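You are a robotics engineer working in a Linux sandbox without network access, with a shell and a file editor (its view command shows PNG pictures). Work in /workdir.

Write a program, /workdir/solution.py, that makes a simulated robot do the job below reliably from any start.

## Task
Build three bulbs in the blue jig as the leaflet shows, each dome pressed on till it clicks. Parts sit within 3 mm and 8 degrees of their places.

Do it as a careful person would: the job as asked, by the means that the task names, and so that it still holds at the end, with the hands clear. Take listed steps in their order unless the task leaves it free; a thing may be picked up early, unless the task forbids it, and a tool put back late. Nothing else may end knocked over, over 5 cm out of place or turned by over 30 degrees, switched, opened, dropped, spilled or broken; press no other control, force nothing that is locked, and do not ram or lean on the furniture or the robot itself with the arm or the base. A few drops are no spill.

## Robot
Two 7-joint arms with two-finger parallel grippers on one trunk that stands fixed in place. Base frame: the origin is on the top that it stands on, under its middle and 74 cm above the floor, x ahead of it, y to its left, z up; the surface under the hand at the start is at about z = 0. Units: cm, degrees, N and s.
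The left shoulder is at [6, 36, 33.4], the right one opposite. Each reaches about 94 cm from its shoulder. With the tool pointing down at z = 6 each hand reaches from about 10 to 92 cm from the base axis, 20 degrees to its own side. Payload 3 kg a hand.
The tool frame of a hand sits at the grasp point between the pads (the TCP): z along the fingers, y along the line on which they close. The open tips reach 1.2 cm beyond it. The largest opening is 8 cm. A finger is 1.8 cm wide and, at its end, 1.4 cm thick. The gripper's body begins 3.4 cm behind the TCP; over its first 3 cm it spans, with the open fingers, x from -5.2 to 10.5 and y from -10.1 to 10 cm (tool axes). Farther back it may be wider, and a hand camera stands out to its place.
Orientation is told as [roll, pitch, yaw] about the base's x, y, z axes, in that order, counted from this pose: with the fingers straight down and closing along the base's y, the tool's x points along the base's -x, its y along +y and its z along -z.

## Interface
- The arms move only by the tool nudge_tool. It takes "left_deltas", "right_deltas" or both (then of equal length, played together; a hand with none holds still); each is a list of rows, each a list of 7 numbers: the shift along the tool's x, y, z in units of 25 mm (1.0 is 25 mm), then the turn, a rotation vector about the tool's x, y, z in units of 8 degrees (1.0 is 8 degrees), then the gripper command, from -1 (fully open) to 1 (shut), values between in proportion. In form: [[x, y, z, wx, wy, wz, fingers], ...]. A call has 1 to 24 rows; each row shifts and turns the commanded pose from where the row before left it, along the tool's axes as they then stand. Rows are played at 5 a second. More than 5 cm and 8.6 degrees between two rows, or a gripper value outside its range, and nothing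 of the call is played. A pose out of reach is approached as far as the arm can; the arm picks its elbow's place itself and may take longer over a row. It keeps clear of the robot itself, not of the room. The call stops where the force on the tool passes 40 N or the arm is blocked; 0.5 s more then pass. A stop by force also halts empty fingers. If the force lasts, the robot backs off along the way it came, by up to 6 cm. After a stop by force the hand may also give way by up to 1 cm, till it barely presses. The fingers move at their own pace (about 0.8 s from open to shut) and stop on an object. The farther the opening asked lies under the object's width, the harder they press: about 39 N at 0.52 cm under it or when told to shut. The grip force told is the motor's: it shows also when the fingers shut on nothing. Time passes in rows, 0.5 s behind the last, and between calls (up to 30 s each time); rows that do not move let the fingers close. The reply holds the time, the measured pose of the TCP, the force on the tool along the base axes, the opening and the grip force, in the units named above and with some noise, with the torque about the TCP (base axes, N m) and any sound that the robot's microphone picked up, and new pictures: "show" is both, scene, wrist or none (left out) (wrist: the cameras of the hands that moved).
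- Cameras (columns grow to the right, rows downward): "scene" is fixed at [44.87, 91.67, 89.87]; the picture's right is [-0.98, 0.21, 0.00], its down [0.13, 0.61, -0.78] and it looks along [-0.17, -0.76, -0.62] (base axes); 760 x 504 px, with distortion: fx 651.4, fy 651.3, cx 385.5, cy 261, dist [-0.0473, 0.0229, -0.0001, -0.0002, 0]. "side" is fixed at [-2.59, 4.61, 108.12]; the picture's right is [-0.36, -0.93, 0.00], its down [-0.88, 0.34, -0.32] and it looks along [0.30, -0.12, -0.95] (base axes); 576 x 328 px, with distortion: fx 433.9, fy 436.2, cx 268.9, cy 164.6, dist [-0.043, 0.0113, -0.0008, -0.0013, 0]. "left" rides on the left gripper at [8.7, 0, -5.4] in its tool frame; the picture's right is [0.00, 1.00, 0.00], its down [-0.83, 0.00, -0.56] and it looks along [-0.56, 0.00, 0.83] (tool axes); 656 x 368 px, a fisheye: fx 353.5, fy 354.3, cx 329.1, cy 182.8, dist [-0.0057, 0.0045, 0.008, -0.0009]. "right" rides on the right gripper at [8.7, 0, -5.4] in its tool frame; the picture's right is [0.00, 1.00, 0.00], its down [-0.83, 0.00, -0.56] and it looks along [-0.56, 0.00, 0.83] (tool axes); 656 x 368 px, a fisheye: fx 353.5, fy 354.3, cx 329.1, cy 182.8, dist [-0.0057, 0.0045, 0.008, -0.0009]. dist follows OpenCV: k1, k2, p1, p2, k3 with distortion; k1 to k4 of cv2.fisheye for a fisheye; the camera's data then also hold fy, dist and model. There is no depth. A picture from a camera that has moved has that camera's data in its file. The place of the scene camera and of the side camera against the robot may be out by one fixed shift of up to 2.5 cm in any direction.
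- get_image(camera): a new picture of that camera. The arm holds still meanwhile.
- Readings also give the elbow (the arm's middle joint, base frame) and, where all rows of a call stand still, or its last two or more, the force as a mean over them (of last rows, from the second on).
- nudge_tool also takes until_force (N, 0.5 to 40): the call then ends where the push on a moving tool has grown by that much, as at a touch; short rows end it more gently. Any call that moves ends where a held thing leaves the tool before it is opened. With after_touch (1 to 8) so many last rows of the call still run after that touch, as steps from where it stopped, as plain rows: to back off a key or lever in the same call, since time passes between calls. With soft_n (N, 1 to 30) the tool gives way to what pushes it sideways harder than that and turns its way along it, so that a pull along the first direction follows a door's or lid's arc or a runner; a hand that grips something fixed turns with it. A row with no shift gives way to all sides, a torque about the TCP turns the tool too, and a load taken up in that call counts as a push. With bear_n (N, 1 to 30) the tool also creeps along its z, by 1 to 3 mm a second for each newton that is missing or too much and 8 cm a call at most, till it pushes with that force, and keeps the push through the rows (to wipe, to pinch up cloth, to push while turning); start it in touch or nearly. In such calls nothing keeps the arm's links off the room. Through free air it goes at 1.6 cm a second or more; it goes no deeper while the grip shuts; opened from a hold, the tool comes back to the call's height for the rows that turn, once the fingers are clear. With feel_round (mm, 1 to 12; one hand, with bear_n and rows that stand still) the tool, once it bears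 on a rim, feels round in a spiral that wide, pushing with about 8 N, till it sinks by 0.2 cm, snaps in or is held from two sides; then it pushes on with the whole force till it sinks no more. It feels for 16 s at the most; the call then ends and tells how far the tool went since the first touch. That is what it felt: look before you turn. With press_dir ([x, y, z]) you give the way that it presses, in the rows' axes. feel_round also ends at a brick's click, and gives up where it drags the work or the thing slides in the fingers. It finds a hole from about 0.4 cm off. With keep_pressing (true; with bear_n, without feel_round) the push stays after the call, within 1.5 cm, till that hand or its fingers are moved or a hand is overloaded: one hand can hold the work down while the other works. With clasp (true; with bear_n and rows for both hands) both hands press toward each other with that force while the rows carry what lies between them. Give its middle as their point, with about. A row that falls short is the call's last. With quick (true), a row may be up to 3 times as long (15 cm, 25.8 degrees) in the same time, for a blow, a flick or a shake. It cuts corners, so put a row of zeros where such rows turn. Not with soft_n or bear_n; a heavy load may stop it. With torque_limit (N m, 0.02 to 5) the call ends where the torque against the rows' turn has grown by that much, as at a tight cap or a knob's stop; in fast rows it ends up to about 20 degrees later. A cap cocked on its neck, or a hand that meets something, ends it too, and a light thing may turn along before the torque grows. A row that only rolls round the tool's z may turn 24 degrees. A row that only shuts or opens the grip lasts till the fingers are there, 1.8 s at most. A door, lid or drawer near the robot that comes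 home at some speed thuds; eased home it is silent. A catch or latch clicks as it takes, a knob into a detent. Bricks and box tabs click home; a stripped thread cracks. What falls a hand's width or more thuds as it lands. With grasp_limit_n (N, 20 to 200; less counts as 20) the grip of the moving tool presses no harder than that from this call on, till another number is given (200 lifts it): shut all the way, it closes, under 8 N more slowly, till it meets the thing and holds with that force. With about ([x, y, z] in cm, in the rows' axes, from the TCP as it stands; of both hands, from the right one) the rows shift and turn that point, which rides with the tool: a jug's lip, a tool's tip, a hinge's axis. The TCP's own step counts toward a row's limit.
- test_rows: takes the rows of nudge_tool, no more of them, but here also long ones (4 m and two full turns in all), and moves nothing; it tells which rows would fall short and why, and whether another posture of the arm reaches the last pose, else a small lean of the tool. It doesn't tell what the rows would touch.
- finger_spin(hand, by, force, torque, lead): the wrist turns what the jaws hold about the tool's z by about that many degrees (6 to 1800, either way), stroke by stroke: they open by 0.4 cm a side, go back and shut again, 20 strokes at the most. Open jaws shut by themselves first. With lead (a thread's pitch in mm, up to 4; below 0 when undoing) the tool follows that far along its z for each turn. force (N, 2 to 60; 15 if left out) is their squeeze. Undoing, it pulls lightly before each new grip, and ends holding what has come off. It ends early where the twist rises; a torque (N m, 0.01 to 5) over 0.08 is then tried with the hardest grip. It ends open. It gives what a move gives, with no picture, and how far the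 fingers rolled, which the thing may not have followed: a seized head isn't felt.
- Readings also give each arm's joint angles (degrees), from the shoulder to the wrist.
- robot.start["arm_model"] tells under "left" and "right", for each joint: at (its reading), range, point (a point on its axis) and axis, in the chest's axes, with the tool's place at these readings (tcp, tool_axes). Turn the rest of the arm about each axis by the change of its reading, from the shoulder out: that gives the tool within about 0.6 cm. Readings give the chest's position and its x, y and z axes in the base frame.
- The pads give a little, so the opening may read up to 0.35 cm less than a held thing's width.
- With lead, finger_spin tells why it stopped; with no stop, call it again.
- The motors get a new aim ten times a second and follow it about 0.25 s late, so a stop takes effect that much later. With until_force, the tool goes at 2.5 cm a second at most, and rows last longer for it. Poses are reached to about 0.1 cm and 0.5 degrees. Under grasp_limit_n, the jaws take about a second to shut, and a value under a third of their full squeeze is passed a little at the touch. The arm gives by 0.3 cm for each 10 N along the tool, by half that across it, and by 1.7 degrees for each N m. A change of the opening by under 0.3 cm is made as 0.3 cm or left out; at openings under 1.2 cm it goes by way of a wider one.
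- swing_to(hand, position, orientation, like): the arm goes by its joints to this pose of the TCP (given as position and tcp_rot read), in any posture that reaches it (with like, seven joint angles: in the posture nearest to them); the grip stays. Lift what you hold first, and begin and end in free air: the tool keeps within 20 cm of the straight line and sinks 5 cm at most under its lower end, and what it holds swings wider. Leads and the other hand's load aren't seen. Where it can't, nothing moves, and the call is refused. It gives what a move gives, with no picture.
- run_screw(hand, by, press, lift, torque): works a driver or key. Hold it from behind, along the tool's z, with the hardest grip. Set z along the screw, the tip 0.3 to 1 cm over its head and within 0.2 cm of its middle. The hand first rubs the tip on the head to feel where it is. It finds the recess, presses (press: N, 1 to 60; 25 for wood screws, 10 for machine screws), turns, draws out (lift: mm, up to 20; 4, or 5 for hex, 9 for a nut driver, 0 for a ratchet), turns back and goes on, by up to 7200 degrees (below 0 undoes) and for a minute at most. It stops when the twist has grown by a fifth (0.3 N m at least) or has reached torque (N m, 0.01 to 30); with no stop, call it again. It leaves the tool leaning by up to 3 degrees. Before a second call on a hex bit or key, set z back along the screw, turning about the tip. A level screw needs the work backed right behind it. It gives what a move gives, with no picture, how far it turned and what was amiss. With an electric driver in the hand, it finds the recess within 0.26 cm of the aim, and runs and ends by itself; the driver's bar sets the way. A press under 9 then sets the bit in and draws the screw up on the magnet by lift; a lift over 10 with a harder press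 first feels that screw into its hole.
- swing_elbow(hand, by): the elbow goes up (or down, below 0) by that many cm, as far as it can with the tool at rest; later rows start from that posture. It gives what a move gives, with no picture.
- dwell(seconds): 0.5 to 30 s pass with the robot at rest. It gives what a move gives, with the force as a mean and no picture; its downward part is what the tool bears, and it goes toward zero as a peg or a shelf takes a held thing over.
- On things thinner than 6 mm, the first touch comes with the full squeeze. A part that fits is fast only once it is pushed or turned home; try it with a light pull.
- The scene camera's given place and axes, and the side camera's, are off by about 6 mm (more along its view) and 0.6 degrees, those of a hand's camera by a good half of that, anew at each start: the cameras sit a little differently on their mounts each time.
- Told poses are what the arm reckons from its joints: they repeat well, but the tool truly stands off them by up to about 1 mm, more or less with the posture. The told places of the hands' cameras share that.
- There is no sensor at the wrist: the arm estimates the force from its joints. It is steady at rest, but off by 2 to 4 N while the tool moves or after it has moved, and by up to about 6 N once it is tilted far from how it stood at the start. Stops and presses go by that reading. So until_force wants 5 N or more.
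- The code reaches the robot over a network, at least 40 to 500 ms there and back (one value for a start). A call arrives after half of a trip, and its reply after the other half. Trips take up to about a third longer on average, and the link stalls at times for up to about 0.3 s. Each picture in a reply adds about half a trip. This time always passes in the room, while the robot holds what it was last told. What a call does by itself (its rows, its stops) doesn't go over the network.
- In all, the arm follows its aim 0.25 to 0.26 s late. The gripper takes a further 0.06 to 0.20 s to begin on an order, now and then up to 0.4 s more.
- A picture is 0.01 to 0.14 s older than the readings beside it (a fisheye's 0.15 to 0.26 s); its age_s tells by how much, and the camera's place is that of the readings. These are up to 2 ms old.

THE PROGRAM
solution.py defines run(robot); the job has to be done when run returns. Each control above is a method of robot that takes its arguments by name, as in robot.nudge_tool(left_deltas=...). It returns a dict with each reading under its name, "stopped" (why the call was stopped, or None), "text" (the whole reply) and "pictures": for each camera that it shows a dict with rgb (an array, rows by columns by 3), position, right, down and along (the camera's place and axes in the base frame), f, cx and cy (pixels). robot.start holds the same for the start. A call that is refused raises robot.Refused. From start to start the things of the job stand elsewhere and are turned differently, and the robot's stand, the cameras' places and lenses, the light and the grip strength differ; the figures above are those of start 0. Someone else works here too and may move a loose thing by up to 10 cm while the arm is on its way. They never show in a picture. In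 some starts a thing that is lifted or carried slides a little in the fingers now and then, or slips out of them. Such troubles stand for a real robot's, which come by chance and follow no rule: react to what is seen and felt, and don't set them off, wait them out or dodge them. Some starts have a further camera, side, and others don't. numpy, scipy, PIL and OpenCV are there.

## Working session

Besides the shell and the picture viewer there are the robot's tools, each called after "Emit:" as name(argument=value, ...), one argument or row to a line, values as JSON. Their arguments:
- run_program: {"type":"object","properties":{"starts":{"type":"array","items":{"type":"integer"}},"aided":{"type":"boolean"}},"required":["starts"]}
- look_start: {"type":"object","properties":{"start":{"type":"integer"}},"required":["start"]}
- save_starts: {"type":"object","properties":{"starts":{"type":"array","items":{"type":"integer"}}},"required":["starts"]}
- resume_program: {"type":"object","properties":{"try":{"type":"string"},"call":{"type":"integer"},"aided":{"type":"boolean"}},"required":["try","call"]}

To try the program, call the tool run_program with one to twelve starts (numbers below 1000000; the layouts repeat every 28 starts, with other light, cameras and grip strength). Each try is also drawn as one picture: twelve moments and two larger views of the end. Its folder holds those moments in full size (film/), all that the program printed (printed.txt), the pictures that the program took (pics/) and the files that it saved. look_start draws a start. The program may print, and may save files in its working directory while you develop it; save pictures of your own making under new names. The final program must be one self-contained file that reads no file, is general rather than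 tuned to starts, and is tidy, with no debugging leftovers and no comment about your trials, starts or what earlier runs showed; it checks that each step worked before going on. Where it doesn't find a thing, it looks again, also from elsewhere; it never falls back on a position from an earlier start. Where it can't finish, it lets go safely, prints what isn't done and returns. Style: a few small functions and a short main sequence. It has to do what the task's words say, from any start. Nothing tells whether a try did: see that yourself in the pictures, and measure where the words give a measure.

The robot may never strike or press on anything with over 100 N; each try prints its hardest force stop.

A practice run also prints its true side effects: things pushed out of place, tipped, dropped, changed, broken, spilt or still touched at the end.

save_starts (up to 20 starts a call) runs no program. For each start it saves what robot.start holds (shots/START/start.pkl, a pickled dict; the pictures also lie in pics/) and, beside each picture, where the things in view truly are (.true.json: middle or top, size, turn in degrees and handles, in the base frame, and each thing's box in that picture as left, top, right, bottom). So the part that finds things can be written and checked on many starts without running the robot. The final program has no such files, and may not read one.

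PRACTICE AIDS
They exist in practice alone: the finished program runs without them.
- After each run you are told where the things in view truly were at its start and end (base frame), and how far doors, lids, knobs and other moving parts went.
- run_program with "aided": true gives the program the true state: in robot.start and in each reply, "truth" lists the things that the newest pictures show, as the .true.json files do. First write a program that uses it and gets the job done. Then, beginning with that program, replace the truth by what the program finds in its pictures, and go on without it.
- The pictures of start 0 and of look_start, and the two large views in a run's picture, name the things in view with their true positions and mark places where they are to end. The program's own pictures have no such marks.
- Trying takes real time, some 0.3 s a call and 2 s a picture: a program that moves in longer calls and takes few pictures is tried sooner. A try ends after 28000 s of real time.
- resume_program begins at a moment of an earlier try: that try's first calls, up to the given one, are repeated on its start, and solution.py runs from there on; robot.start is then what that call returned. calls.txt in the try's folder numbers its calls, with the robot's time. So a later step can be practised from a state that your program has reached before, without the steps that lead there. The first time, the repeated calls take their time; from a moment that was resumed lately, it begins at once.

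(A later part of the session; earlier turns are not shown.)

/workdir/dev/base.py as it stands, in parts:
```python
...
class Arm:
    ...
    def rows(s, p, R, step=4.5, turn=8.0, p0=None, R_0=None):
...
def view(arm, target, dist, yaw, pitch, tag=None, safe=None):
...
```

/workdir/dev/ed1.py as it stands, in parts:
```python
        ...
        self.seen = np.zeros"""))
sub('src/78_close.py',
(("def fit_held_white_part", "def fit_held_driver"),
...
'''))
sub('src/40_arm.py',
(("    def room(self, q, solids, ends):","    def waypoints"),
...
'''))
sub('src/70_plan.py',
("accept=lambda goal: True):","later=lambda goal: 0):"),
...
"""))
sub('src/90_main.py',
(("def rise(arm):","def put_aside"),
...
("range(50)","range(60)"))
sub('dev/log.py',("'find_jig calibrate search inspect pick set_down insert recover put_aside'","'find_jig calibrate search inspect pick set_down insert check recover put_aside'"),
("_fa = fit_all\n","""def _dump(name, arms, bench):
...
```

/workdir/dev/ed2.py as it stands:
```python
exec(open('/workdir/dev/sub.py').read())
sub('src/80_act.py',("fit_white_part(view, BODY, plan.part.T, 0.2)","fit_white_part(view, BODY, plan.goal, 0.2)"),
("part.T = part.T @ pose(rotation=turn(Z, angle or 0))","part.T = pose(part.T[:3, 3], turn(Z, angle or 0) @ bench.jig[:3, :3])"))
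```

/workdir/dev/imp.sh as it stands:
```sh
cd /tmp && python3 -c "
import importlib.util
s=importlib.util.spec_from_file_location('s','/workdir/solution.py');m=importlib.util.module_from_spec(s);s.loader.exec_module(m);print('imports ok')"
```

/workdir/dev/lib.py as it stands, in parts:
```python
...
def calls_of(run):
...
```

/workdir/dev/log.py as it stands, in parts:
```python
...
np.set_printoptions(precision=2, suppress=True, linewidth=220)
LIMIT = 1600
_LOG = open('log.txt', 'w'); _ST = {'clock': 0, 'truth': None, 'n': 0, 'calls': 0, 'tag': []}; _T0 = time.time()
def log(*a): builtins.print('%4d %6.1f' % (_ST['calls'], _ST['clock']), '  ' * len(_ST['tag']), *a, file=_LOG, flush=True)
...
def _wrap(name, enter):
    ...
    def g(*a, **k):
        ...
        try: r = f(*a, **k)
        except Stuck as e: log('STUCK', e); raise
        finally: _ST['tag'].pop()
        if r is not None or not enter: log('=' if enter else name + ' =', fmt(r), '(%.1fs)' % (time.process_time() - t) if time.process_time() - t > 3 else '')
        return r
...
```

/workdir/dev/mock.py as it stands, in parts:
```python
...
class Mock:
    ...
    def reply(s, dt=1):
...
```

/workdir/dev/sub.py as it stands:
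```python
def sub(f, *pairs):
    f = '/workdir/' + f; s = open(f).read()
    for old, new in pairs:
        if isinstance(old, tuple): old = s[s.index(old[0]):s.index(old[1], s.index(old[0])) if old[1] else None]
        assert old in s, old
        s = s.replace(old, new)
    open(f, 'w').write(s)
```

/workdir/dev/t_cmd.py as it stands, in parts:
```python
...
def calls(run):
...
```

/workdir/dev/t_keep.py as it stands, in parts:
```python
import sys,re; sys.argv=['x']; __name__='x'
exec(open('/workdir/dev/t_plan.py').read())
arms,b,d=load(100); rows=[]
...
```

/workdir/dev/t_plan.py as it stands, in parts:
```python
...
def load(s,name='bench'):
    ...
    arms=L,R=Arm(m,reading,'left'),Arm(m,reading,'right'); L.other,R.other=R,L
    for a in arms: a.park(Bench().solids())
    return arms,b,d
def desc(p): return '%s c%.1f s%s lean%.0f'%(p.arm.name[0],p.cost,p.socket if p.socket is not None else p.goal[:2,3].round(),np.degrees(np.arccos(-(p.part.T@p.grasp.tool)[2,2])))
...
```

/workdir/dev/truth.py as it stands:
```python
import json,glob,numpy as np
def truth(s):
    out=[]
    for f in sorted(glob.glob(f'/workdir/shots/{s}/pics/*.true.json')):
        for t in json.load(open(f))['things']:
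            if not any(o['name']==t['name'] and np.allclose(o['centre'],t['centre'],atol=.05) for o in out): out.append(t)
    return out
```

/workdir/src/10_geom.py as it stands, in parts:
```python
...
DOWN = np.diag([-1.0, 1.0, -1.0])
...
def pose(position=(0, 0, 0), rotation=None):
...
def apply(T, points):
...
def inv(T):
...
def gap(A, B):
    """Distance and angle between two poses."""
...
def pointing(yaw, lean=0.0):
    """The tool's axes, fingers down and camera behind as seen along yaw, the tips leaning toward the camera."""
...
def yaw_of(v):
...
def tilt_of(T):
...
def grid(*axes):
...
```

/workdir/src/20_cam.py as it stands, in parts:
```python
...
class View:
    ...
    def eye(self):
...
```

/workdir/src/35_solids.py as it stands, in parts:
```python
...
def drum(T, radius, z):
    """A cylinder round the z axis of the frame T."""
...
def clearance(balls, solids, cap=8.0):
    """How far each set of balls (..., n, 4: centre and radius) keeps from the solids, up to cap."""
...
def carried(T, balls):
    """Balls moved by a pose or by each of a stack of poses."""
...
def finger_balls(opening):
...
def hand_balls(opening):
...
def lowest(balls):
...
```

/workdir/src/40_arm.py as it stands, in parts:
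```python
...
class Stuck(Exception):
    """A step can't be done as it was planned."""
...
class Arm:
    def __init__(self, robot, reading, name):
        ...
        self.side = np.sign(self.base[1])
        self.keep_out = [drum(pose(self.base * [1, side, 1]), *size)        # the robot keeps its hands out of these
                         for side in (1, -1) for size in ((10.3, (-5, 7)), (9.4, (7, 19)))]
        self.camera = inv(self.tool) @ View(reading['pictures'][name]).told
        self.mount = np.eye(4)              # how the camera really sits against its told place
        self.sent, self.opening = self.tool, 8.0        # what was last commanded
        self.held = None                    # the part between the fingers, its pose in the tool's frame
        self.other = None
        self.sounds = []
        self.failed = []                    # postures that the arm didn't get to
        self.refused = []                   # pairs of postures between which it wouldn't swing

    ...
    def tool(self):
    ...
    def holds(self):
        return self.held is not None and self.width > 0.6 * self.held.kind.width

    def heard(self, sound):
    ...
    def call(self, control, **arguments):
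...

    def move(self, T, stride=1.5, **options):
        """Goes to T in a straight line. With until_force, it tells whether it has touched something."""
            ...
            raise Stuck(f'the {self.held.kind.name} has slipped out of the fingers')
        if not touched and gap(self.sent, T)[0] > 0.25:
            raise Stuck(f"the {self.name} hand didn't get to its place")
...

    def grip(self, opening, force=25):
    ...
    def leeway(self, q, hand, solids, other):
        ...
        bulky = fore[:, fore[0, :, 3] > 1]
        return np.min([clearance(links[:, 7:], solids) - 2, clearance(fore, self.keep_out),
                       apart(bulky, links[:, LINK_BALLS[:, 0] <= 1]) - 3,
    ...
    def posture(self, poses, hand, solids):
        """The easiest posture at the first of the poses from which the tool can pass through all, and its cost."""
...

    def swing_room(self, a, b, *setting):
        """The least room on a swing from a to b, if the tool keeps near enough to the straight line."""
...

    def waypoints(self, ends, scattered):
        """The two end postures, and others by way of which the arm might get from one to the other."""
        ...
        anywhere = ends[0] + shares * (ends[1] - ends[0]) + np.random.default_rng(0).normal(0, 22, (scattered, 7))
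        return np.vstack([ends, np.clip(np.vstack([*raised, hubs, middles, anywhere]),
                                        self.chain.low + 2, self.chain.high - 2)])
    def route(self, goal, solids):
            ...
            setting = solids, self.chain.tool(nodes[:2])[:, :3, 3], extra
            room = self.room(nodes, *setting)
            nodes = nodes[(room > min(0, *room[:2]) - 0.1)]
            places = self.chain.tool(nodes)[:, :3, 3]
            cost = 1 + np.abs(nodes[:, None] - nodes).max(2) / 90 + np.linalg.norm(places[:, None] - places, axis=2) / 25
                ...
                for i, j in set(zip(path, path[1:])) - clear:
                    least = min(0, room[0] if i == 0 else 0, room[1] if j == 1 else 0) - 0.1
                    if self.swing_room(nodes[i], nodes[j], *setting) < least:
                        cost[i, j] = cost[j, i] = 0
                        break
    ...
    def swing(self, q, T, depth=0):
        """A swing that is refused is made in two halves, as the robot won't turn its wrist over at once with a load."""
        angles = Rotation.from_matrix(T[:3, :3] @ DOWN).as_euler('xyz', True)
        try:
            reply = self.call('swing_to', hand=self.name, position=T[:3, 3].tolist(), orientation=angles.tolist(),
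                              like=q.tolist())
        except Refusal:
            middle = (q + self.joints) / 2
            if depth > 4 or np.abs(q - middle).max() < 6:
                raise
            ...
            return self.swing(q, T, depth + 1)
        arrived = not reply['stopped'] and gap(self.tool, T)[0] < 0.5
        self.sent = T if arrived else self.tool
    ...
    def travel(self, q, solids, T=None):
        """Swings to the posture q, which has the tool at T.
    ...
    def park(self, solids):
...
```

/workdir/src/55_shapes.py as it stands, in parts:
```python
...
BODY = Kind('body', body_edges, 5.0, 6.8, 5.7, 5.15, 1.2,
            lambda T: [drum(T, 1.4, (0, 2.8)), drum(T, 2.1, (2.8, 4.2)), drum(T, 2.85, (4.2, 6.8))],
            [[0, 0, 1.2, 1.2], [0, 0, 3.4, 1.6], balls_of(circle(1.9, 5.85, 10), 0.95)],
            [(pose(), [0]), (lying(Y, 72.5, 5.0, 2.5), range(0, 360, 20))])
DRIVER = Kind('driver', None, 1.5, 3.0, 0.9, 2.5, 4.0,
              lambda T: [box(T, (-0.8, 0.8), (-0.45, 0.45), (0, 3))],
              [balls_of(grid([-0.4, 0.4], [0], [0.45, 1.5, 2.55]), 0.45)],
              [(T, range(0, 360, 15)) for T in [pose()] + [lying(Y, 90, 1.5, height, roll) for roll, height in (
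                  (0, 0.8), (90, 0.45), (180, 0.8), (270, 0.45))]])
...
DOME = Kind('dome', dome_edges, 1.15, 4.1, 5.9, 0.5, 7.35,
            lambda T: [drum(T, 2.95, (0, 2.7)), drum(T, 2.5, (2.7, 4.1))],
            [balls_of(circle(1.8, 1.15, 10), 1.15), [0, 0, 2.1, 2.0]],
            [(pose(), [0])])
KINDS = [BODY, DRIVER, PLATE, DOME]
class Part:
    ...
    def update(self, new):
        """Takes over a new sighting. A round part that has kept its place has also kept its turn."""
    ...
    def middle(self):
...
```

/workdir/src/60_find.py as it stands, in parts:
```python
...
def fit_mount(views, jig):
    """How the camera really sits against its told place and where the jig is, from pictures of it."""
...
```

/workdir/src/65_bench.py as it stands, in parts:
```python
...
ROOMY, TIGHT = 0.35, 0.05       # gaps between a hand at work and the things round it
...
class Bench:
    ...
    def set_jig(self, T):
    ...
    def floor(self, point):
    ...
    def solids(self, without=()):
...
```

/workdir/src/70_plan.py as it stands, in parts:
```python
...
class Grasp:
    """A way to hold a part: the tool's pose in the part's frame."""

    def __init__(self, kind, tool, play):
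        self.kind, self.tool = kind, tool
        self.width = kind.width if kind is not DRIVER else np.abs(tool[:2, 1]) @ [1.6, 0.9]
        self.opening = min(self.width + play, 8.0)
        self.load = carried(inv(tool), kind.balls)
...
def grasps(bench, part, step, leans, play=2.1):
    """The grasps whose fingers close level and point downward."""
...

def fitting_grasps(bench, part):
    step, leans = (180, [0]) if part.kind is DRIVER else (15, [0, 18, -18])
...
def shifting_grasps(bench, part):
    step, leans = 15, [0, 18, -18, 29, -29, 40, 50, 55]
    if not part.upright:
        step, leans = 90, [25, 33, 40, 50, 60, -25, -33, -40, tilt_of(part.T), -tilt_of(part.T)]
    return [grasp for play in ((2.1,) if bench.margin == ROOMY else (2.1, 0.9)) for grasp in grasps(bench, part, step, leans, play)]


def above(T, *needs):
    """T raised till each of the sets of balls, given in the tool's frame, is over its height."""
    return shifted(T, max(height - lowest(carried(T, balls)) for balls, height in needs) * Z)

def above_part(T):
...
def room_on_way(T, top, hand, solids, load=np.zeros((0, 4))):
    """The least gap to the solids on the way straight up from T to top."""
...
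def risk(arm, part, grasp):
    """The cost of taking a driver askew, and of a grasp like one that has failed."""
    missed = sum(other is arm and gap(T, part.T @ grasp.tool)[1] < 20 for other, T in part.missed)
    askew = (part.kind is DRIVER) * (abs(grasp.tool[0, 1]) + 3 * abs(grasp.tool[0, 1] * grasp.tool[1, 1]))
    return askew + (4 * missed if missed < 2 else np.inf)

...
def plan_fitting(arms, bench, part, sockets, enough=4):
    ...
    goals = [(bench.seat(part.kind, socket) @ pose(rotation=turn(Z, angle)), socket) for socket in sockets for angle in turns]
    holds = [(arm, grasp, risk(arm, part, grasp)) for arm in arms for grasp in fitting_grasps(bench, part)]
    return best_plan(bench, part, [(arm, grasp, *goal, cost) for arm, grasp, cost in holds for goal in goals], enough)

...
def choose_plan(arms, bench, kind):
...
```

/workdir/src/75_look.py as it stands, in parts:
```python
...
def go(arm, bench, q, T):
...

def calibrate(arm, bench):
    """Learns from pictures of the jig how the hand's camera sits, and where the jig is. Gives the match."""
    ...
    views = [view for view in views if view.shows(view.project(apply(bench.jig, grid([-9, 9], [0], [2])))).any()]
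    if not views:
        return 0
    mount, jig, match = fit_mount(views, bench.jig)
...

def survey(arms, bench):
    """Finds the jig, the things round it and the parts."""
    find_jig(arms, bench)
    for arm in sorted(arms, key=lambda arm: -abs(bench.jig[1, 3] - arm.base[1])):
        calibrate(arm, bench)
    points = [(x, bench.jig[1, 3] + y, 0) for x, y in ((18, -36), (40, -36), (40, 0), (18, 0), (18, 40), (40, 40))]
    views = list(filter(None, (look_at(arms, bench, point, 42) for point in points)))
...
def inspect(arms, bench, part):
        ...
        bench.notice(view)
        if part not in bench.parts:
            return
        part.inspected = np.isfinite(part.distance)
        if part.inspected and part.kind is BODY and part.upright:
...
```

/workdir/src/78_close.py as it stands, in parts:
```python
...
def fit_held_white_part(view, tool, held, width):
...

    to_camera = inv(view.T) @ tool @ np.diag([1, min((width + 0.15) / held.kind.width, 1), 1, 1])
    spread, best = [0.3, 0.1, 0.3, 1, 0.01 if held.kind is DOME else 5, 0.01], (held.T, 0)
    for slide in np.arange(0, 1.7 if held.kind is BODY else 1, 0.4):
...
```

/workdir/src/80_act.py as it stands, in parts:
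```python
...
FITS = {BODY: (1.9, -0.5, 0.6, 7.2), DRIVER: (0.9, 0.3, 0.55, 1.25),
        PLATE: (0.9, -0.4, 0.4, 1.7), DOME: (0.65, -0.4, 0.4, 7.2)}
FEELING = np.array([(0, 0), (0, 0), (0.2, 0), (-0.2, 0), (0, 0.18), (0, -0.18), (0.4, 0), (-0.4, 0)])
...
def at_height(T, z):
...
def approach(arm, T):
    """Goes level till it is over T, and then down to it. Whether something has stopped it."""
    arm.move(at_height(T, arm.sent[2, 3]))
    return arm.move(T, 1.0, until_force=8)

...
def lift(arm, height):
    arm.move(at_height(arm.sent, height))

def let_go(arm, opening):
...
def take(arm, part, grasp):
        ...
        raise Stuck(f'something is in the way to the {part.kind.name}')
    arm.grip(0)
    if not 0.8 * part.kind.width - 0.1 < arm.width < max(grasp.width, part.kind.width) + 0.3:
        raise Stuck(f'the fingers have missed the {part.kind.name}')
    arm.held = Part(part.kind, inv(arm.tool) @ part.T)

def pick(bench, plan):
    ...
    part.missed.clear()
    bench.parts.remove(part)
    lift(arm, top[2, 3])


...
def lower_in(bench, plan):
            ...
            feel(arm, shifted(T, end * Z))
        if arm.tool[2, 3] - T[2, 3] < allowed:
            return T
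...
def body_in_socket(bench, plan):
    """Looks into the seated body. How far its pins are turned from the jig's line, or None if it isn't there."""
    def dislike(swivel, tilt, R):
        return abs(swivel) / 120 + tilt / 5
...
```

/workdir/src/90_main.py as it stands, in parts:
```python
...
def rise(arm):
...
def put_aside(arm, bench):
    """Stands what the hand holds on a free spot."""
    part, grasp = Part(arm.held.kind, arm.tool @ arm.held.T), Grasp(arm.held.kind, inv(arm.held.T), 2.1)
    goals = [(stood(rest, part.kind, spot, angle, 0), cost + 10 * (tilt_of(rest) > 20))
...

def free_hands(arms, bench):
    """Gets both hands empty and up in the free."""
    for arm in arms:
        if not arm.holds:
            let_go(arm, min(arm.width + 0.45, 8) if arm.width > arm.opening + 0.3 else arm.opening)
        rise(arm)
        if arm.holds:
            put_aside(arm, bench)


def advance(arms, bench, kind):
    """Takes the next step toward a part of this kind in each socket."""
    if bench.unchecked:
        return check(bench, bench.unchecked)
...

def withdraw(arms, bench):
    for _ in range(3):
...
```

```bash
cd /workdir && python3 - <<'EOF'
exec(open('/workdir/dev/sub.py').read())
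sub('src/40_arm.py',
 ("((10.3, (-5, 7)), (9.4, (7, 19)))","((10.3, (-5, 7)), (10.6, (7, 18)))"),
 ("        self.mount = np.eye(4)              # how the camera really sits against its told place\n",
  "        self.mount = np.eye(4)              # how the camera really sits against its told place\n        self.calibrated = False\n"),
 ("        self.failed = []                    # postures that the arm didn't get to\n",
  "        self.trail = []                     # postures that the arm has come by\n        self.failed = []                    # postures that it didn't get to\n"),
 ("        return self.held is not None and self.width > 0.6 * self.held.kind.width\n","        return self.held is not None and self.width > 0.5\n"),
 ("    def move(self, T, stride=1.5, **options):","    def move(self, T, stride=1.5, within=0.25, **options):"),
 ("        if not touched and gap(self.sent, T)[0] > 0.25:","        if not touched and (reply['stopped'] or gap(self.sent, T)[0] > within):"),
 (("    def swing_room(self, a, b, *setting):","    def waypoints("),
  '''    def can_swing(self, a, b, *setting):
        """Whether the tool keeps near enough to the straight line from a to b, and the way is clear.

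        The way may be as tight as its ends; from a very tight end, it has to lead straight into the free."""
        q = np.linspace(a, b, int(np.abs(b - a).max() / 1.5) + 3)
        way = self.chain.tool(q)[:, :3, 3]
        chord = np.linspace(way[0], way[-1], 30)
        if (np.linalg.norm(way[:, None] - chord, axis=2).min(1).max() > 16
                or way[:, 2].min() < min(way[0, 2], way[-1, 2]) - 3.5):
            return False
        room = self.room(q, *setting)
        gained = np.minimum(np.maximum.accumulate(room), np.maximum.accumulate(room[::-1])[::-1])
        return (room + 0.1 > np.maximum(min(room[0], room[-1], 0), np.minimum(gained, -0.8))).all()

'''),
 ("np.vstack([*raised, hubs, middles, anywhere])","np.vstack([*raised, hubs, middles, anywhere, *self.trail[-10:]])"),
 (("            room = self.room(nodes, *setting)\n","            places ="),
  "            nodes = np.vstack([nodes[:2], nodes[2:][self.room(nodes[2:], *setting) > -0.1]])\n"),
 (("                    least = min(0, room[0]","                        cost[i, j]"),
  "                    if not self.can_swing(nodes[i], nodes[j], *setting):\n"),
 ("        angles = Rotation.from_matrix(T[:3, :3] @ DOWN).as_euler('xyz', True)\n",
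  "        angles = Rotation.from_matrix(T[:3, :3] @ DOWN).as_euler('xyz', True)\n        start = self.joints\n"),
 ("            middle = (q + self.joints) / 2\n","            middle = (q + start) / 2\n"),
 ("        arrived = not reply['stopped'] and","        self.trail.append(start)\n        arrived = not reply['stopped'] and"),
)
sub('src/70_plan.py',
 ("    def __init__(self, kind, tool, play):\n        self.kind, self.tool = kind, tool\n        self.width = kind.width if kind is not DRIVER else np.abs(tool[:2, 1]) @ [1.6, 0.9]\n",
  "    def __init__(self, kind, tool, play, width=None):\n        self.kind, self.tool = kind, tool\n        self.width = width or (kind.width if kind is not DRIVER else np.abs(tool[:2, 1]) @ [1.6, 0.9])\n"),
 ("def fitting_grasps(bench, part):",
  '''def cap_grasps(bench, body, play):
    """The grasps that take a lying body by its cap."""
    for angle, lean in grid([0, 180], [0, 20, -20]):
        T = pose(apply(body.T, 1.6 * Z), pointing(yaw_of(body.T[:3, 2]) + angle, lean))
        yield Grasp(BODY, inv(body.T) @ above(T, (finger_balls(0), bench.floor(body.middle) + 0.2)), play, 2.4)


def fitting_grasps(bench, part):'''),
 (("    return [grasp for play in ((2.1,)","\n\ndef above("),
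  '''    plays = (2.1,) if bench.margin == ROOMY else (2.1, 0.9)
    found = [grasp for play in plays for grasp in grasps(bench, part, step, leans, play)]
    if part.kind is BODY and not part.upright:
        found += cap_grasps(bench, part, plays[-1] + 0.5)
    return found
'''),
 ("    holds = [(arm, grasp, risk(arm, part, grasp)) for arm in arms for grasp in fitting_grasps(bench, part)]",
  "    holds = [(arm, grasp, risk(arm, part, grasp))\n             for arm in arms if arm.calibrated for grasp in fitting_grasps(bench, part)]"),
 ('''    """The cost of taking a driver askew, and of a grasp like one that has failed."""''',
  '''    """The cost of taking a driver askew or a body by its cap, and of a grasp like one that has failed."""'''),
 ("    return askew + (4 * missed","    return askew + 3 * (grasp.width < part.kind.width / 2) + (4 * missed"),
)
sub('src/75_look.py',
 (("def calibrate(arm, bench):","        def dislike"),
  '''def calibrate(arm, bench, swivels):
    """Learns from pictures of the jig how the hand's camera sits, and where the jig is."""
    views = []
    for wanted, distance in zip(swivels, (20, 27, 20)):
'''),
 (("    if not views:\n        return 0","\n\ndef survey"),
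  '''    if views:
        mount, jig, match = fit_mount(views, bench.jig)
        if match > 0.6:
            arm.mount, arm.calibrated = mount, True
            bench.set_jig(jig)
'''),
 (("    for arm in sorted(arms, key=lambda arm: -abs(bench.jig","    points ="),
  '''    for swivels in ((-90, 0, 90), (-45, 20, 60)):
        for arm in sorted(arms, key=lambda arm: -abs(bench.jig[1, 3] - arm.base[1])):
            if not arm.calibrated:
                calibrate(arm, bench, swivels)
'''),
 ("        if part not in bench.parts:\n            return\n","        if part not in bench.parts:\n            raise Stuck(f'the {part.kind.name} is gone')\n"),
 ("            return\n    bench.parts.remove(part)","            return\n    bench.parts.remove(part)\n    raise Stuck(f\"the {part.kind.name} can't be made out\")"),
)
sub('src/78_close.py',
 ("    to_camera = inv(view.T) @ tool @ np.diag([1, min((width + 0.15) / held.kind.width, 1), 1, 1])\n",
  "    squash = min((width + 0.15) / DOME.width, 1) if held.kind is DOME else 1\n    to_camera = inv(view.T) @ tool @ np.diag([1, squash, 1, 1])\n"),
)
sub('src/80_act.py',
 ("DOME: (0.65, -0.4, 0.4, 7.2)}","DOME: (0.65, -0.4, 0.32, 7.2)}"),
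 ("    arm.move(at_height(arm.sent, height))","    arm.move(at_height(arm.sent, height), within=2.5)"),
 (("    arm.grip(0)\n    if not 0.8 * part.kind.width","    arm.held = Part("),
  '''    opening = arm.opening
    arm.grip(0)
    if not 0.8 * min(grasp.width, part.kind.width) - 0.1 < arm.width < grasp.width + 0.5:
        arm.grip(opening)
        raise Stuck(f'the fingers have missed the {part.kind.name}')
'''),
 ("        if arm.tool[2, 3] - T[2, 3] < allowed:","        if arm.tool[2, 3] - max(T[2, 3], (plan.goal @ plan.grasp.tool)[2, 3]) < allowed:"),
)
sub('src/90_main.py',
 ("Grasp(arm.held.kind, inv(arm.held.T), 2.1)","Grasp(arm.held.kind, inv(arm.held.T), 2.1, arm.width)"),
 (("def free_hands(arms, bench):","def advance("),
  '''def free_hands(arms, bench):
    """Gets both hands empty and up in the free."""
    for arm in arms:
        if arm.held:
            arm.call('dwell', seconds=1)
        if not arm.holds:
            arm.held = None
        rise(arm)
        if arm.holds:
            put_aside(arm, bench)


'''),
 (("def withdraw(arms, bench):",None),
  '''def put_down_here(arm):
    """Lowers what the hand holds till it touches, and lets go."""
    arm.move(above(arm.sent, (arm.load, -0.5)), 1.0, until_force=6)
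    let_go(arm, min(arm.width + 1.4, 8))


def withdraw(arms, bench):
    """Parks both arms with empty hands."""
    for attempt in range(5):
        with suppress(Stuck):
            for arm in arms:
                if arm.holds and attempt > 1:
                    put_down_here(arm)
            free_hands(arms, bench)
            for arm in arms:
                arm.park(bench.solids())
            return


def not_done(bench):
    """What each socket still lacks, in words."""
    sure = [len(bulb) - bool(bench.unchecked and bench.unchecked.socket == i) for i, bulb in enumerate(bench.bulbs)]
    return '; '.join(f'socket {i + 1} lacks its ' + ', '.join(kind.name for kind in KINDS[count:])
                     for i, count in enumerate(sure) if count < len(KINDS))


def run(robot):
    reading, bench = dict(robot.start), Bench()
    arms = left, right = Arm(robot, reading, 'left'), Arm(robot, reading, 'right')
    left.other, right.other = right, left
    try:
        for arm in arms:
            lift(arm, max(arm.sent[2, 3], 36))
        withdraw(arms, bench)
        survey(arms, bench)
        for kind in KINDS:
            fit_all(arms, bench, kind)
    except (Stuck, Impasse) as trouble:
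        print(f'Not finished, as {trouble}: {not_done(bench)}.')
    withdraw(arms, bench)
'''),
)
sub('dev/t_plan.py',("    for a in arms: a.park(Bench().solids())","    for a in arms: a.park(Bench().solids()); a.calibrated=True"))
EOF
bash dev/imp.sh
cat > dev/t_x.py <<'EOF'
import sys; sys.argv=sys.argv[:1]
exec(open('/workdir/dev/t_plan.py').read())
arms,b,d=load(113,'last')
t=time.time(); p=choose_plan(arms,b,BODY); print(p and (desc(p),p.part.kind.name,p.grasp.width,tilt_of(p.goal)), time.time()-t)
EOF
python3 dev/t_x.py
(python3 dev/t_plan.py $(seq 56 69) > /tmp/p1.txt 2>&1 &  python3 dev/t_plan.py $(seq 70 83) > /tmp/p2.txt 2>&1; wait) ; cat /tmp/p1.txt /tmp/p2.txt | cut -c1-260
```

```text
imports ok
None 6.42196798324585
0 -13.0 boL2 boL1 boR6/18 drR2 drR4 dr[8 7]>[30 11]R11/29 drL4 plL5/18 plR10/18 plR8 doL2 doL3 doR9 6s
1 -23.0 boL4 boL2 boR5 drL2 drL3 drR9 plL2 plR7 do[16 -23]>[14 -13]L7/18 FAIL plate[ 19. -33.] socks[1] doL2 doR8 doR7 20s
2 7.0 boL1 boL2 bo[13 25]>[14 13]R9/29 boR2 drR2 drL2 drL2 plR2 plR4/18 pl[2 -24]>[46 -29]L12/29 plR1 doR1 doL2 doR5 9s
3 -3.0 dr[42 8]>[44 1]R4 boL4/18 boR2 boL1 drL1 drR2 drL6 plR5/18 plL2 plR1 doL2 doL3/18 doR5 7s
4 -13.0 dr[33 -5]>[36 11]L6 dr[16 4]>[12 13]R8 boL1 boL2 boL5 drL1 drL6 drL5 plR9/18 plR7 plR4 doL3 doL3 doR9 8s
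5 -18.0 dr[31 -4]>[38 12]L4 boL4 boR8 boL5/18 drL2 drL2 dr[19 22]>[20 14]R13/18 drR8 plR6 plR6 pl[5 -23]>[36 6]L15/29 plL4/18 doL2 doL3 doR9 15s
6 -43.0 dr[35 -47]>[46 -69]R13 dr[35 -35]>[40 -13]L11 boR5 boR8 boR11/18 drR11 drR7 drR8 plR5 plR5 plR6 doR9 doR7 doR7 7s
7 7.0 dr[37 10]>[16 -13]L5 boR2 boR2 bo[15 25]>[14 13]R9/29 boR2 drL2 drL2 dr[43 48]>[44 27]L4 drR2 plR4/18 plL2 plR6 doR2 doR2 do[23 -38]>[18 -15]L10/29 doL2 14s
8 -43.0 pl[22 -44]>[32 -81]R16/18 dr[17 -51]>[16 -87]R18/18 boR5 boR5 boR6/18 drR7 drR7 do[39 -31]>[36 -7]L10 FAIL driver[ 13. -27.] socks[0] plR11/18 plR7 plR5 doR7 doR7 doR6 23s
9 -13.0 boL1 boR2 boL2 drR2 drL6 dr[26 35]>[34 11]R9/18 drL2 plL2 plL7/18 plR6 doL2 doL4/18 doR5 6s
10 -13.0 boL2 boR2 boL2 drL3 drL3 drL6 plL5/18 plL3 pl[16 -44]>[46 -63]R19/50 plR6 doL2 doL6/18 doR7 5s
11 -53.0 dr[16 -44]>[38 -77]R14/55 boR3 boR6 boR7 drR2 drR11 dr[38 -10]>[46 -9]R17/40 drR7 plR9/18 plR10/18 plR5 doR7 doR7 doR7 9s
12 -13.0 boL2 dr[23 -16]>[14 -13]L13/40 boL1 boL2 drL2 drL4 dr[9 8]>[14 -13]L8/18 drL2 plL4/18 plR5 do[37 -24]>[28 11]R6/18 pl[11 -48]>[46 -63]R20/55 plR6 doR2 doR7 doR8 12s
13 -38.0 do[20 -43]>[42 2]R14/18 dr[45 -13]>[12 -12]L9 boL5/18 boR6 bo[41 -17]>[23 -12]L21/73 bo[28 -12]>[30 -4]L14/25 boR5 drL4 drR7 drR9 plR6 plR5 plR5 doL3 doR7 doR7 17s
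14 2.0 boR2 boL2 boL7 drR1 drR2 drL6 plR5/18 plL4 plL2 doL3 doL4 doL7 6s
15 -38.0 dr[21 -31]>[18 -14]L10/18 boL2 boR5 bo[5 -22]>[40 2]L13/29 boR6 drL4 drR9 drR7 plR8 plR5 plR5 doR6 doR7 doR10 7s
16 -43.0 dr[17 -32]>[38 -5]L17/55 boR7 boR6 boR10/18 drR9 drR7 dr[53 -11]>[46 -3]R11 drR8 plR6 plR8 plR6 doR10/18 doR6 doR6 10s
17 -13.0 boL1 boL4/18 bo[34 33]>[36 11]L11/60 boL2 drR2 drR4 drL5 plL3 plL2 plR10/18 doL2 doR4 doR7 6s
18 -58.0 dr[30 -53]>[30 -82]R11 dr[29 -48]>[38 -78]R11 dr[22 -32]>[14 -14]L15/40 boR5 boR6 boR10/18 drR2 drR7 drR7 plR3 plR6 plR5 doR2 doR7 doR6 9s
19 -43.0 dr[44 -37]>[32 -9]R10 boR8 boL6/18 boR8/18 drR7 drR7 drR8 plR7 plR5 plR6 doR8 doR6 doR6 8s
20 -23.0 pl[18 -29]>[44 19]L11/29 boL2 boL5 boR5 drL2 drL2 drR8 plR7 plL2 plR5 doL2 doR6 doR8 5s
21 14.0 boR2 boR4/18 boR2 drL5 dr[9 55]>[46 60]L13/40 drL5 FAIL driver[10. 47.] socks[0] plR2 plR4/18 plR2 doR3 doR2 doR2 9s
22 -13.0 boL2 boR2 boL2 drR3 drR4 drL5 plL2 plL4 plR6 doR1 doR6 doR10/18 4s
23 -3.0 dr[22 3]>[18 17]R7 dr[32 13]>[27 22]R17/90 dr[28 21]>[28 21]R12/60 boR4 boL2 do[44 -10]>[42 1]R4 bo[37 -9]>[42 17]R9/40 boR2 drR2 drR2 drL5 plL3 plL3 pl[19 -38]>[46 -45]R14/50 plR1 doL1 doR2 doR6 18s
Traceback (most recent call last):
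  File "/workdir/dev/t_plan.py", line 17, in <module>
    arms,b,d=load(s); out=[]; t0=time.process_time()
             ~~~~^^^
  File "/workdir/dev/t_plan.py", line 4, in load
    f=sorted(glob.glob(f'/workdir/runs/*_start{s}/{name}.pkl'))[-1]
      ~~~~~~~~~~~~~~~~~~~~~~~~~~~~~~~~~~~~~~~~~~~~~~~~~~~~~~~~~^^^^
IndexError: list index out of range
```

```bash
cd /workdir && cat dev/t_short.py | cut -c1-250; cat dev/t_keep.py | cut -c1-250; ls runs | sed 's/_start.*//' | uniq -c | tr '\n' ' '
```

```text
import sys,re; runs=sys.argv[1]; sys.argv=['x']; __name__='x'
exec(open('/workdir/dev/t_plan.py').read())
arms,b,d=load(100)
for run in sorted(glob.glob(f'/workdir/runs/{runs}_*')):
    f=open(run+'/calls.pkl','rb'); n=0
    while True:
        try: c,a,r=pickle.load(f)
        except EOFError: break
        n+=1
        ks=[k for k in r if 'reach' in k or 'short' in k]
        if ks:
            h='left' if 'left_deltas' in a else 'right'; arm=arms[h=='right']; arm.reading.update(r)
            q=arm.joints; links=arm.chain.balls(q)[0]; al=np.vstack([links[13:],carried(arm.tool,hand_balls(arm.width))])
            k=clearance(al[:,None],arm.keep_out); i=k.argmin()
            c=al[i,:3]-arms[int(al[i,1]<0)].base; print(run[-3:],n,h[0],q.astype(int),arm.tool[:3,3].round(1),'lean%.0f w%.1f'%(180-tilt_of(arm.tool),arm.width),'keep %.1f ball %d'%(k[i],i-9),c.round(1),'self %.1f'%apart(al[al[:,3]>1][None],links[Non
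import sys,re; sys.argv=['x']; __name__='x'
exec(open('/workdir/dev/t_plan.py').read())
arms,b,d=load(100); rows=[]
for run in sorted(glob.glob(f'/workdir/runs/0[12]*_*')):
    if not os.path.exists(run+'/calls.pkl'): continue
    f=open(run+'/calls.pkl','rb'); n=0
    while True:
        try: c,a,r=pickle.load(f)
        except EOFError: break
        n+=1
        if c!='nudge_tool': continue
        h='left' if 'left_deltas' in a else 'right'; arm=arms[h=='right']; arm.reading.update(r)
        if np.abs(np.array(a[h+'_deltas'])[:,:3].sum(0)).max()<0.3: continue
        why=' '.join(str(r[k]) for k in r if 'reach' in k)
        if 'joint' in why: continue
        q=arm.joints; links=arm.chain.balls(q)[0]; al=np.vstack([links[13:],carried(arm.tool,hand_balls(arm.width))])
        rad=np.min([np.linalg.norm(al[:,:2]-x.base[:2],axis=1) for x in arms],0)-al[:,3]
        i0=np.flatnonzero(LINK_BALLS[:,0]<=1); D=np.linalg.norm(al[:,None,:3]-links[i0,:3],axis=2)-al[:,None,3]-links[i0,3]
        i,j=np.unravel_index(D.argmin(),D.shape)
        bands=[np.min(rad[(al[:,2]>lo)&(al[:,2]<=hi)],initial=20) for lo,hi in ((-5,7),(7,13),(13,17),(17,21),(21,26))]
        rows.append((bool(why),D.min(),i-9,j,np.array(bands),run[-3:],n,q))
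for fail in (True,False):
    seen=set(); print('FAIL' if fail else 'OK')
    for f,s,i,j,bands,run,n,q in sorted(rows,key=lambda r:r[1]):
        key=(run,i,j,round(s*2))
        if f==fail and (fail or s<5.3 or bands[:4].min()<11.3) and key not in seen: seen.add(key); print(run,n,'self %.1f (%d,%d)'%(s,i,j),bands.round(1),q[3:6].astype(int))
      1 003       1 004       1 005       1 006       1 007       1 008       1 009       3 010       6 011      12 012       8 013       8 014       3 015       1 016       6 017       1 018       1 019       1 020       8 021      12 022 
```

```bash
cd /workdir && cat > dev/t_keep2.py <<'EOF'
import sys,re; sys.argv=['x']; __name__='x'
exec(open('/workdir/dev/t_plan.py').read())
arms,b,d=load(100); rows=[]
for run in sorted(glob.glob(f'/workdir/runs/0[12]*_*')):
    if not os.path.exists(run+'/calls.pkl'): continue
    for n,(c,a,r) in enumerate(calls_of(run.split('/')[-1])):
        if c!='nudge_tool': continue
        h='left' if 'left_deltas' in a else 'right'; arm=arms[h=='right']; arm.reading.update(r)
        if np.abs(np.array(a[h+'_deltas'])[:,:3].sum(0)).max()<0.3: continue
        why=' '.join(str(r[k]) for k in r if 'reach' in k)
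        if 'joint' in why: continue
        base=min(arms,key=lambda x:np.linalg.norm(x.base-arm.tool[:3,3])).base
        if np.linalg.norm((arm.tool[:3,3]-base)[:2])<26: rows.append((why,run[-3:],n+1,h,arm.joints,arm.tool,arm.width,base,abs(base[1]-arm.base[1])<1))
pickle.dump(rows,open('/tmp/keep.pkl','wb'))
seen=set()
for why,run,n,h,q,T,w,base,own in rows:
    if not why: continue
    hb=carried(T,hand_balls(w)); rad=np.linalg.norm(hb[:,:2]-base[:2],axis=1)-hb[:,3]; i=rad.argmin()
    key=(run,i,round(hb[i,2]))
    if key in seen: continue
    seen.add(key)
    print(run,n,'own' if own else 'oth','r%.1f'%rad[i],'z%.1f'%hb[i,2],'az%.0f'%yaw_of(hb[i,:3]-base),'ball',hand_balls(w)[i],'q1 %.0f'%q[0],'tcp r%.1f z%.1f'%(np.linalg.norm((T[:3,3]-base)[:2]),T[2,3]),why[-28:])
print(len(rows),sum(bool(r[0]) for r in rows))
EOF
python3 dev/t_keep2.py
```

```text
t98 157 own r10.4 z14.8 az-10 ball [ 8.9  0.  -6.3  1.8] q1 -53 tcp r20.9 z8.4 t by 0.7 cm and 0.0 degrees)
106 433 own r11.4 z12.5 az-137 ball [-1.3   9.5  -4.1   0.75] q1 -96 tcp r15.2 z8.2 t by 0.7 cm and 0.0 degrees)
113 72 own r10.0 z15.6 az17 ball [-4.3   0.8  -5.1   1.05] q1 37 tcp r13.7 z9.4 t by 0.9 cm and 0.0 degrees)
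113 88 own r10.1 z15.6 az13 ball [-4.3  -0.8  -5.1   1.05] q1 -3 tcp r13.7 z9.5 t by 0.9 cm and 0.0 degrees)
113 136 own r10.2 z15.5 az19 ball [-4.3  -0.8  -5.1   1.05] q1 -31 tcp r13.7 z9.3 t by 0.9 cm and 0.0 degrees)
114 73 own r9.8 z15.8 az-56 ball [-4.3  -0.8  -5.1   1.05] q1 89 tcp r13.5 z9.6 t by 0.9 cm and 0.0 degrees)
114 87 own r9.9 z15.8 az-58 ball [-4.3   0.8  -5.1   1.05] q1 113 tcp r13.5 z9.6 t by 0.9 cm and 0.0 degrees)
114 398 oth r10.4 z8.5 az105 ball [-4.3   0.8  -5.1   1.05] q1 15 tcp r12.9 z2.0 t by 1.4 cm and 0.0 degrees)
116 283 own r9.5 z15.0 az-32 ball [ 8.9  0.  -6.3  1.8] q1 -9 tcp r15.4 z6.3 t by 0.7 cm and 0.0 degrees)
119 143 own r10.0 z15.7 az-50 ball [-4.3   0.8  -5.1   1.05] q1 25 tcp r13.7 z9.6 t by 1.0 cm and 0.0 degrees)
119 165 own r10.2 z15.6 az-52 ball [-4.3  -0.8  -5.1   1.05] q1 82 tcp r13.9 z9.4 t by 1.0 cm and 0.0 degrees)
120 163 own r10.2 z14.0 az48 ball [ 9.3  -0.6  -5.4   0.85] q1 -17 tcp r12.0 z3.3 t by 1.0 cm and 0.0 degrees)
127 128 own r10.3 z15.4 az97 ball [-4.3   0.8  -5.1   1.05] q1 113 tcp r14.0 z9.2 t by 0.8 cm and 0.0 degrees)
692 25
```

```bash
cd /workdir && python3 - <<'EOF'
exec(open('/workdir/dev/sub.py').read())
sub('src/40_arm.py',
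 (("        self.keep_out = [","        self.camera ="),
  "        self.keep_out = [drum(pose(self.base * [1, side, 1]), 10.45, (-5, 18))      # the robot keeps its hands out of these\n                         for side in (1, -1)]\n"),
 ("clearance(links[:, 7:], solids) - 2, clearance(fore, self.keep_out),","clearance(links[:, 7:], solids) - 2, lowest(links[:, 7:]) - 1, clearance(fore, self.keep_out),"))
sub('src/70_plan.py',("[0, 18, -18, 29, -29, 40, 50, 55]","[0, 18, -18, 29, -29, 40, -40, 50, 55, 60]"))
EOF
cat > dev/t_why.py <<'EOF'
import sys; A=sys.argv[1:]; sys.argv=sys.argv[:1]
exec(open('/workdir/dev/t_plan.py').read())
arms,b,d=load(int(A[0]),A[3] if len(A)>3 else 'bench'); b.margin=TIGHT
part=min(b.parts,key=lambda p:np.hypot(p.middle[0]-float(A[1]),p.middle[1]-float(A[2]))); print(part.kind.name,part.middle,[(p.kind.name,p.middle[:2].round()) for p in b.parts if 0<np.linalg.norm(p.middle-part.middle)<17])
rows=[]
for g in shifting_grasps(b,part):
    T=part.T@g.tool; hand=hand_balls(g.opening)
    k=clearance(carried(T,hand),arms[0].keep_out); r=room_on_way(T,above_part(T),hand,b.solids([part]))
    rows.append((min(k,r),k,r,g))
for m,k,r,g in sorted(rows,key=lambda r:-r[0])[:10]:
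    T=part.T@g.tool; hand=hand_balls(g.opening)
    print('keep %.2f room %.2f'%(k,r),'z',T[:3,2],'cam',T[:3,0],'open %.1f'%g.opening,[round(float(a.posture([above_part(T),T],hand,b.solids([part]))[1]),1) for a in arms])
EOF
python3 dev/t_why.py 57 19 -33; python3 dev/t_why.py 113 32 26 last
```

```text
plate [ 19.18 -32.52   0.15] [('dome', array([ 31., -41.])), ('dome', array([ 16., -23.]))]
keep 0.86 room 0.07 z [-0.47  0.13 -0.87] cam [ 0.84 -0.23 -0.48] open 3.3 [inf, inf]
keep 0.86 room 0.07 z [-0.47  0.13 -0.87] cam [ 0.84 -0.23 -0.48] open 2.1 [inf, inf]
keep 0.96 room -0.01 z [-0.42 -0.24 -0.87] cam [ 0.76  0.44 -0.48] open 3.3 [2.0, inf]
keep 0.96 room -0.01 z [-0.42 -0.24 -0.87] cam [ 0.76  0.44 -0.48] open 2.1 [2.0, inf]
keep -0.18 room 0.13 z [-0.3  -0.08 -0.95] cam [ 0.92  0.25 -0.31] open 3.3 [inf, inf]
keep -0.18 room 0.13 z [-0.3  -0.08 -0.95] cam [ 0.92  0.25 -0.31] open 2.1 [inf, inf]
keep 0.59 room -0.22 z [-0.66  0.38 -0.64] cam [-0.56  0.32  0.77] open 3.3 [inf, 6.3]
keep 0.93 room -0.22 z [-0.66  0.38 -0.64] cam [-0.56  0.32  0.77] open 2.1 [inf, 6.3]
keep 0.84 room -0.25 z [-0.66 -0.38 -0.64] cam [-0.56 -0.32  0.77] open 3.3 [2.1, 3.2]
keep 0.84 room -0.25 z [-0.66 -0.38 -0.64] cam [-0.56 -0.32  0.77] open 2.1 [2.1, 3.2]
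body [32.03 26.18  2.49] []
keep 7.81 room -1.40 z [-0.34 -0.05 -0.94] cam [-0.93 -0.13  0.34] open 3.8 [3.0, 0.8]
keep 4.84 room -1.40 z [ 0.34  0.05 -0.94] cam [-0.93 -0.13 -0.34] open 3.8 [inf, inf]
keep 5.01 room -1.40 z [ 0.34  0.05 -0.94] cam [0.93 0.13 0.34] open 3.8 [inf, inf]
keep 8.00 room -1.40 z [-0.34 -0.05 -0.94] cam [ 0.93  0.13 -0.34] open 3.8 [4.9, 0.8]
keep 5.89 room -1.45 z [-0. -0. -1.] cam [-0.99 -0.14  0.  ] open 3.8 [2.4, 0.8]
keep 8.00 room -1.45 z [-0. -0. -1.] cam [0.99 0.14 0.  ] open 3.8 [2.5, 0.8]
keep 8.00 room -1.45 z [ 0. -0. -1.] cam [-0.99 -0.14 -0.  ] open 6.6 [3.4, 0.8]
keep 8.00 room -1.45 z [ 0. -0. -1.] cam [0.99 0.14 0.  ] open 6.6 [3.8, 0.8]
keep 8.00 room -1.45 z [ 0. -0. -1.] cam [-0.99 -0.14 -0.  ] open 7.8 [3.4, 0.8]
keep 8.00 room -1.45 z [ 0. -0. -1.] cam [0.99 0.14 0.  ] open 7.8 [3.8, 0.8]
```

```bash
cd /workdir && python3 - <<'EOF'
exec(open('/workdir/dev/sub.py').read())
sub('src/70_plan.py',("[0, 18, -18, 29, -29, 40, -40, 50, 55, 60]","[0, 18, -18, 25, -25, 32, -32, 40, -40, 45, 50, 55, 60]"))
EOF
ls runs/*/bench.pkl | sed 's/.*start//;s/\/.*//' | sort -n | uniq | tr '\n' ' '
(python3 dev/t_plan.py 57 64 77 56 58 61 63 66 67 68 > /tmp/p1.txt 2>&1 &  python3 dev/t_plan.py 69 71 72 74 76 79 81 82 83 > /tmp/p2.txt 2>&1; wait) ; echo; cat /tmp/p1.txt /tmp/p2.txt | sed -E 's/ (bo|dr|pl|do)[LR][0-9]+(\/18)?//g' | cut -c1-260
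```

```text
56 57 58 59 60 61 62 63 64 65 66 67 68 69 70 71 72 73 74 75 76 77 78 79 81 82 83 84 93 94 95 97 98 100 106 109 112 113 114 115 116 117 118 119 120 124 127 128 
1 -23.0 pl[19 -33]>[14 -11]L11/25 11s
8 -43.0 pl[22 -44]>[32 -81]R16/18 dr[17 -51]>[16 -87]R18/18 dr[13 -27]>[30 -3]L21/40 15s
21 14.0 dr[10 47]>[40 56]L20/60 dr[9 55]>[46 60]L13/40 9s
0 -13.0 dr[8 7]>[14 -13]L11/18 7s
2 7.0 bo[13 25]>[14 13]R9/25 pl[2 -24]>[46 -29]L13/32 10s
5 -18.0 dr[31 -4]>[38 12]L4 dr[19 22]>[20 14]R13/18 pl[5 -23]>[36 6]L14/25 18s
7 7.0 dr[37 10]>[16 -13]L5 bo[15 25]>[14 13]R9/25 dr[43 48]>[44 27]L4 do[23 -38]>[18 -15]L9/25 14s
10 -13.0 pl[16 -44]>[46 -63]R19/50 6s
11 -53.0 dr[16 -44]>[38 -77]R14/55 dr[38 -10]>[46 -9]R17/40 10s
12 -13.0 dr[23 -16]>[14 -13]L13/40 dr[9 8]>[14 -13]L8/18 pl[11 -48]>[36 11]R17/50 10s
13 -38.0 do[20 -43]>[42 2]R14/18 dr[45 -13]>[12 -12]L9 bo[41 -17]>[23 -12]L21/73 bo[28 -12]>[30 -4]L14/25 18s
15 -38.0 dr[21 -31]>[18 -14]L10/18 bo[5 -22]>[40 2]L13/25 7s
16 -43.0 dr[17 -32]>[38 -5]L16/32 dr[53 -11]>[46 -3]R11 11s
18 -58.0 dr[30 -53]>[30 -82]R11 dr[29 -48]>[38 -78]R11 dr[22 -32]>[14 -14]L15/40 10s
20 -23.0 pl[18 -29]>[44 19]L9/25 6s
23 -3.0 dr[22 3]>[18 17]R7 dr[32 13]>[27 22]R17/90 dr[28 21]>[28 21]R12/60 do[44 -10]>[42 1]R4 bo[37 -9]>[42 17]R9/40 pl[19 -38]>[46 -45]R14/50 19s
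25 -13.0 dr[13 -8]>[12 -11]L7 6s
26 -5.0 dr[18 29]>[24 19]R8/25 dr[26 36]>[24 19]R11/25 8s
27 -23.0 dr[38 3]>[38 5]L11/60 10s
```

```bash
cd /workdir && python3 - <<'EOF'
exec(open('/workdir/dev/sub.py').read())
sub('src/80_act.py',("    arm.move(at_height(T, arm.sent[2, 3]))\n","    arm.move(at_height(T, arm.sent[2, 3]), within=1.2)\n"))
sub('dev/log.py',("    except Stuck as e: log('STUCK', e); raise\n        finally","    except Stuck as e: log('STUCK', e); raise\n        finally") if False else ("LIMIT = 1600","LIMIT = 2000"))
EOF
cat dev/t_mock.py | head -20 | cut -c1-200; cat dev/mock.py | cut -c1-160 | head -50; ./mk.sh dev/log.py && bash dev/imp.sh && python3 -m pyflakes solution.py 2>&1 | head
```

```text
exec(open('/workdir/dev/lib.py').read()); exec(open('/workdir/dev/mock.py').read()); exec(open(sys.argv[1]).read())
os.chdir('/tmp')
for n in map(int, sys.argv[2:]): print('start', n); run(Mock(n))
# kinematic stand-in for the robot
class Mock:
    class Refused(Exception): pass
    def __init__(s, n):
        s.start = pickle.load(open(f'/workdir/shots/{n % 28}/start.pkl', 'rb'))
        s.C = {h: Chain(s.start['arm_model'][h], np.array(s.start['chest position'])) for h in ('left', 'right')}
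        s.q = {h: np.array(s.start[h + '_joint angles']) for h in s.C}
        s.w = {h: 8.0 for h in s.C}; s.clock = 0; s.log = []
        s.cam = {h: inv(s.C[h].tool(s.q[h])[0]) @ View(s.start['pictures'][h]).told for h in s.C}
    def reply(s, dt=1):
        s.clock += dt
        r = {'stopped': None, 'clock': s.clock, 'text': '', 'pictures': {}}
        for h in s.C:
            T = s.C[h].tool(s.q[h])[0]
            r.update({h + '_position': T[:3, 3].tolist(), h + '_tcp_rot': Rotation.from_matrix(T[:3, :3] @ DOWN).as_euler('xyz', True).tolist(),
                      h + '_joint angles': s.q[h].tolist(), h + '_width': s.w[h], h + '_ft_force': [0, 0, 0]})
        return r
    def swing_to(s, hand, position, orientation, like):
        T = pose(position, Rotation.from_euler('xyz', orientation, True).as_matrix() @ DOWN)
        q, ok = s.C[hand].follow(like, T)
        if not ok[0]: raise s.Refused('mock')
        dt = 1.3 + np.abs(q[0] - s.q[hand]).max() / 50
        s.q[hand] = q[0]; s.log.append('swing'); return s.reply(dt)
    def nudge_tool(s, left_deltas=None, right_deltas=None, **kw):
        for h, rows in (('left', left_deltas), ('right', right_deltas)):
            if rows is None: continue
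            T = s.C[h].tool(s.q[h])[0]
            for r in rows:
                r = np.array(r); assert np.linalg.norm(r[:3]) <= 2.001 and np.linalg.norm(r[3:6]) * 8 <= 8.6
                T = T @ twist(np.r_[r[:3] * 2.5, r[3:6] * 8]); s.q[h] = s.C[h].follow(s.q[h], T)[0][0]; s.w[h] = 4 - 4 * r[6]
        s.log.append('nudge'); return s.reply(0.6 + 0.2 * len(rows or left_deltas))
    def dwell(s, seconds): return s.reply(seconds)
    def get_image(s, camera):
        r = s.reply(0.1); T = s.C[camera].tool(s.q[camera])[0] @ s.cam[camera]; s.log.append('pic')
        r['pictures'] = {camera: dict(s.start['pictures'][camera], position=T[:3, 3], right=T[:3, 0], down=T[:3, 1], along=T[:3, 2])}
        return r
imports ok
python3.13: No module named pyflakes
```

```bash
cd /workdir && cat > dev/t_x.py <<'EOF'
import sys; sys.argv=sys.argv[:1]
exec(open('/workdir/dev/t_plan.py').read())
for s in (128,113,77):
    arms,b,d=load(s); t=time.time(); n=0
    for kind in KINDS[:2]:
        p=choose_plan(arms,b,kind)
        p.arm.grip(p.grasp.opening); go(p.arm,b,p.pick,None); p.arm.held=Part(p.part.kind,inv(p.grasp.tool)); p.arm.travel(p.place,b.solids([p.part]),p.over); p.arm.held=None
    withdraw(arms,b); print(s,len(arms[0].robot.log),[a.parked for a in arms],round(time.time()-t),not_done(b))
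EOF
python3 dev/t_x.py
```

```text
128 18 [True, True] 7 socket 1 lacks its body, driver, plate, dome; socket 2 lacks its body, driver, plate, dome; socket 3 lacks its body, driver, plate, dome
113 19 [True, True] 8 socket 1 lacks its body, driver, plate, dome; socket 2 lacks its body, driver, plate, dome; socket 3 lacks its body, driver, plate, dome
77 19 [True, True] 4 socket 1 lacks its body, driver, plate, dome; socket 2 lacks its body, driver, plate, dome; socket 3 lacks its body, driver, plate, dome
```

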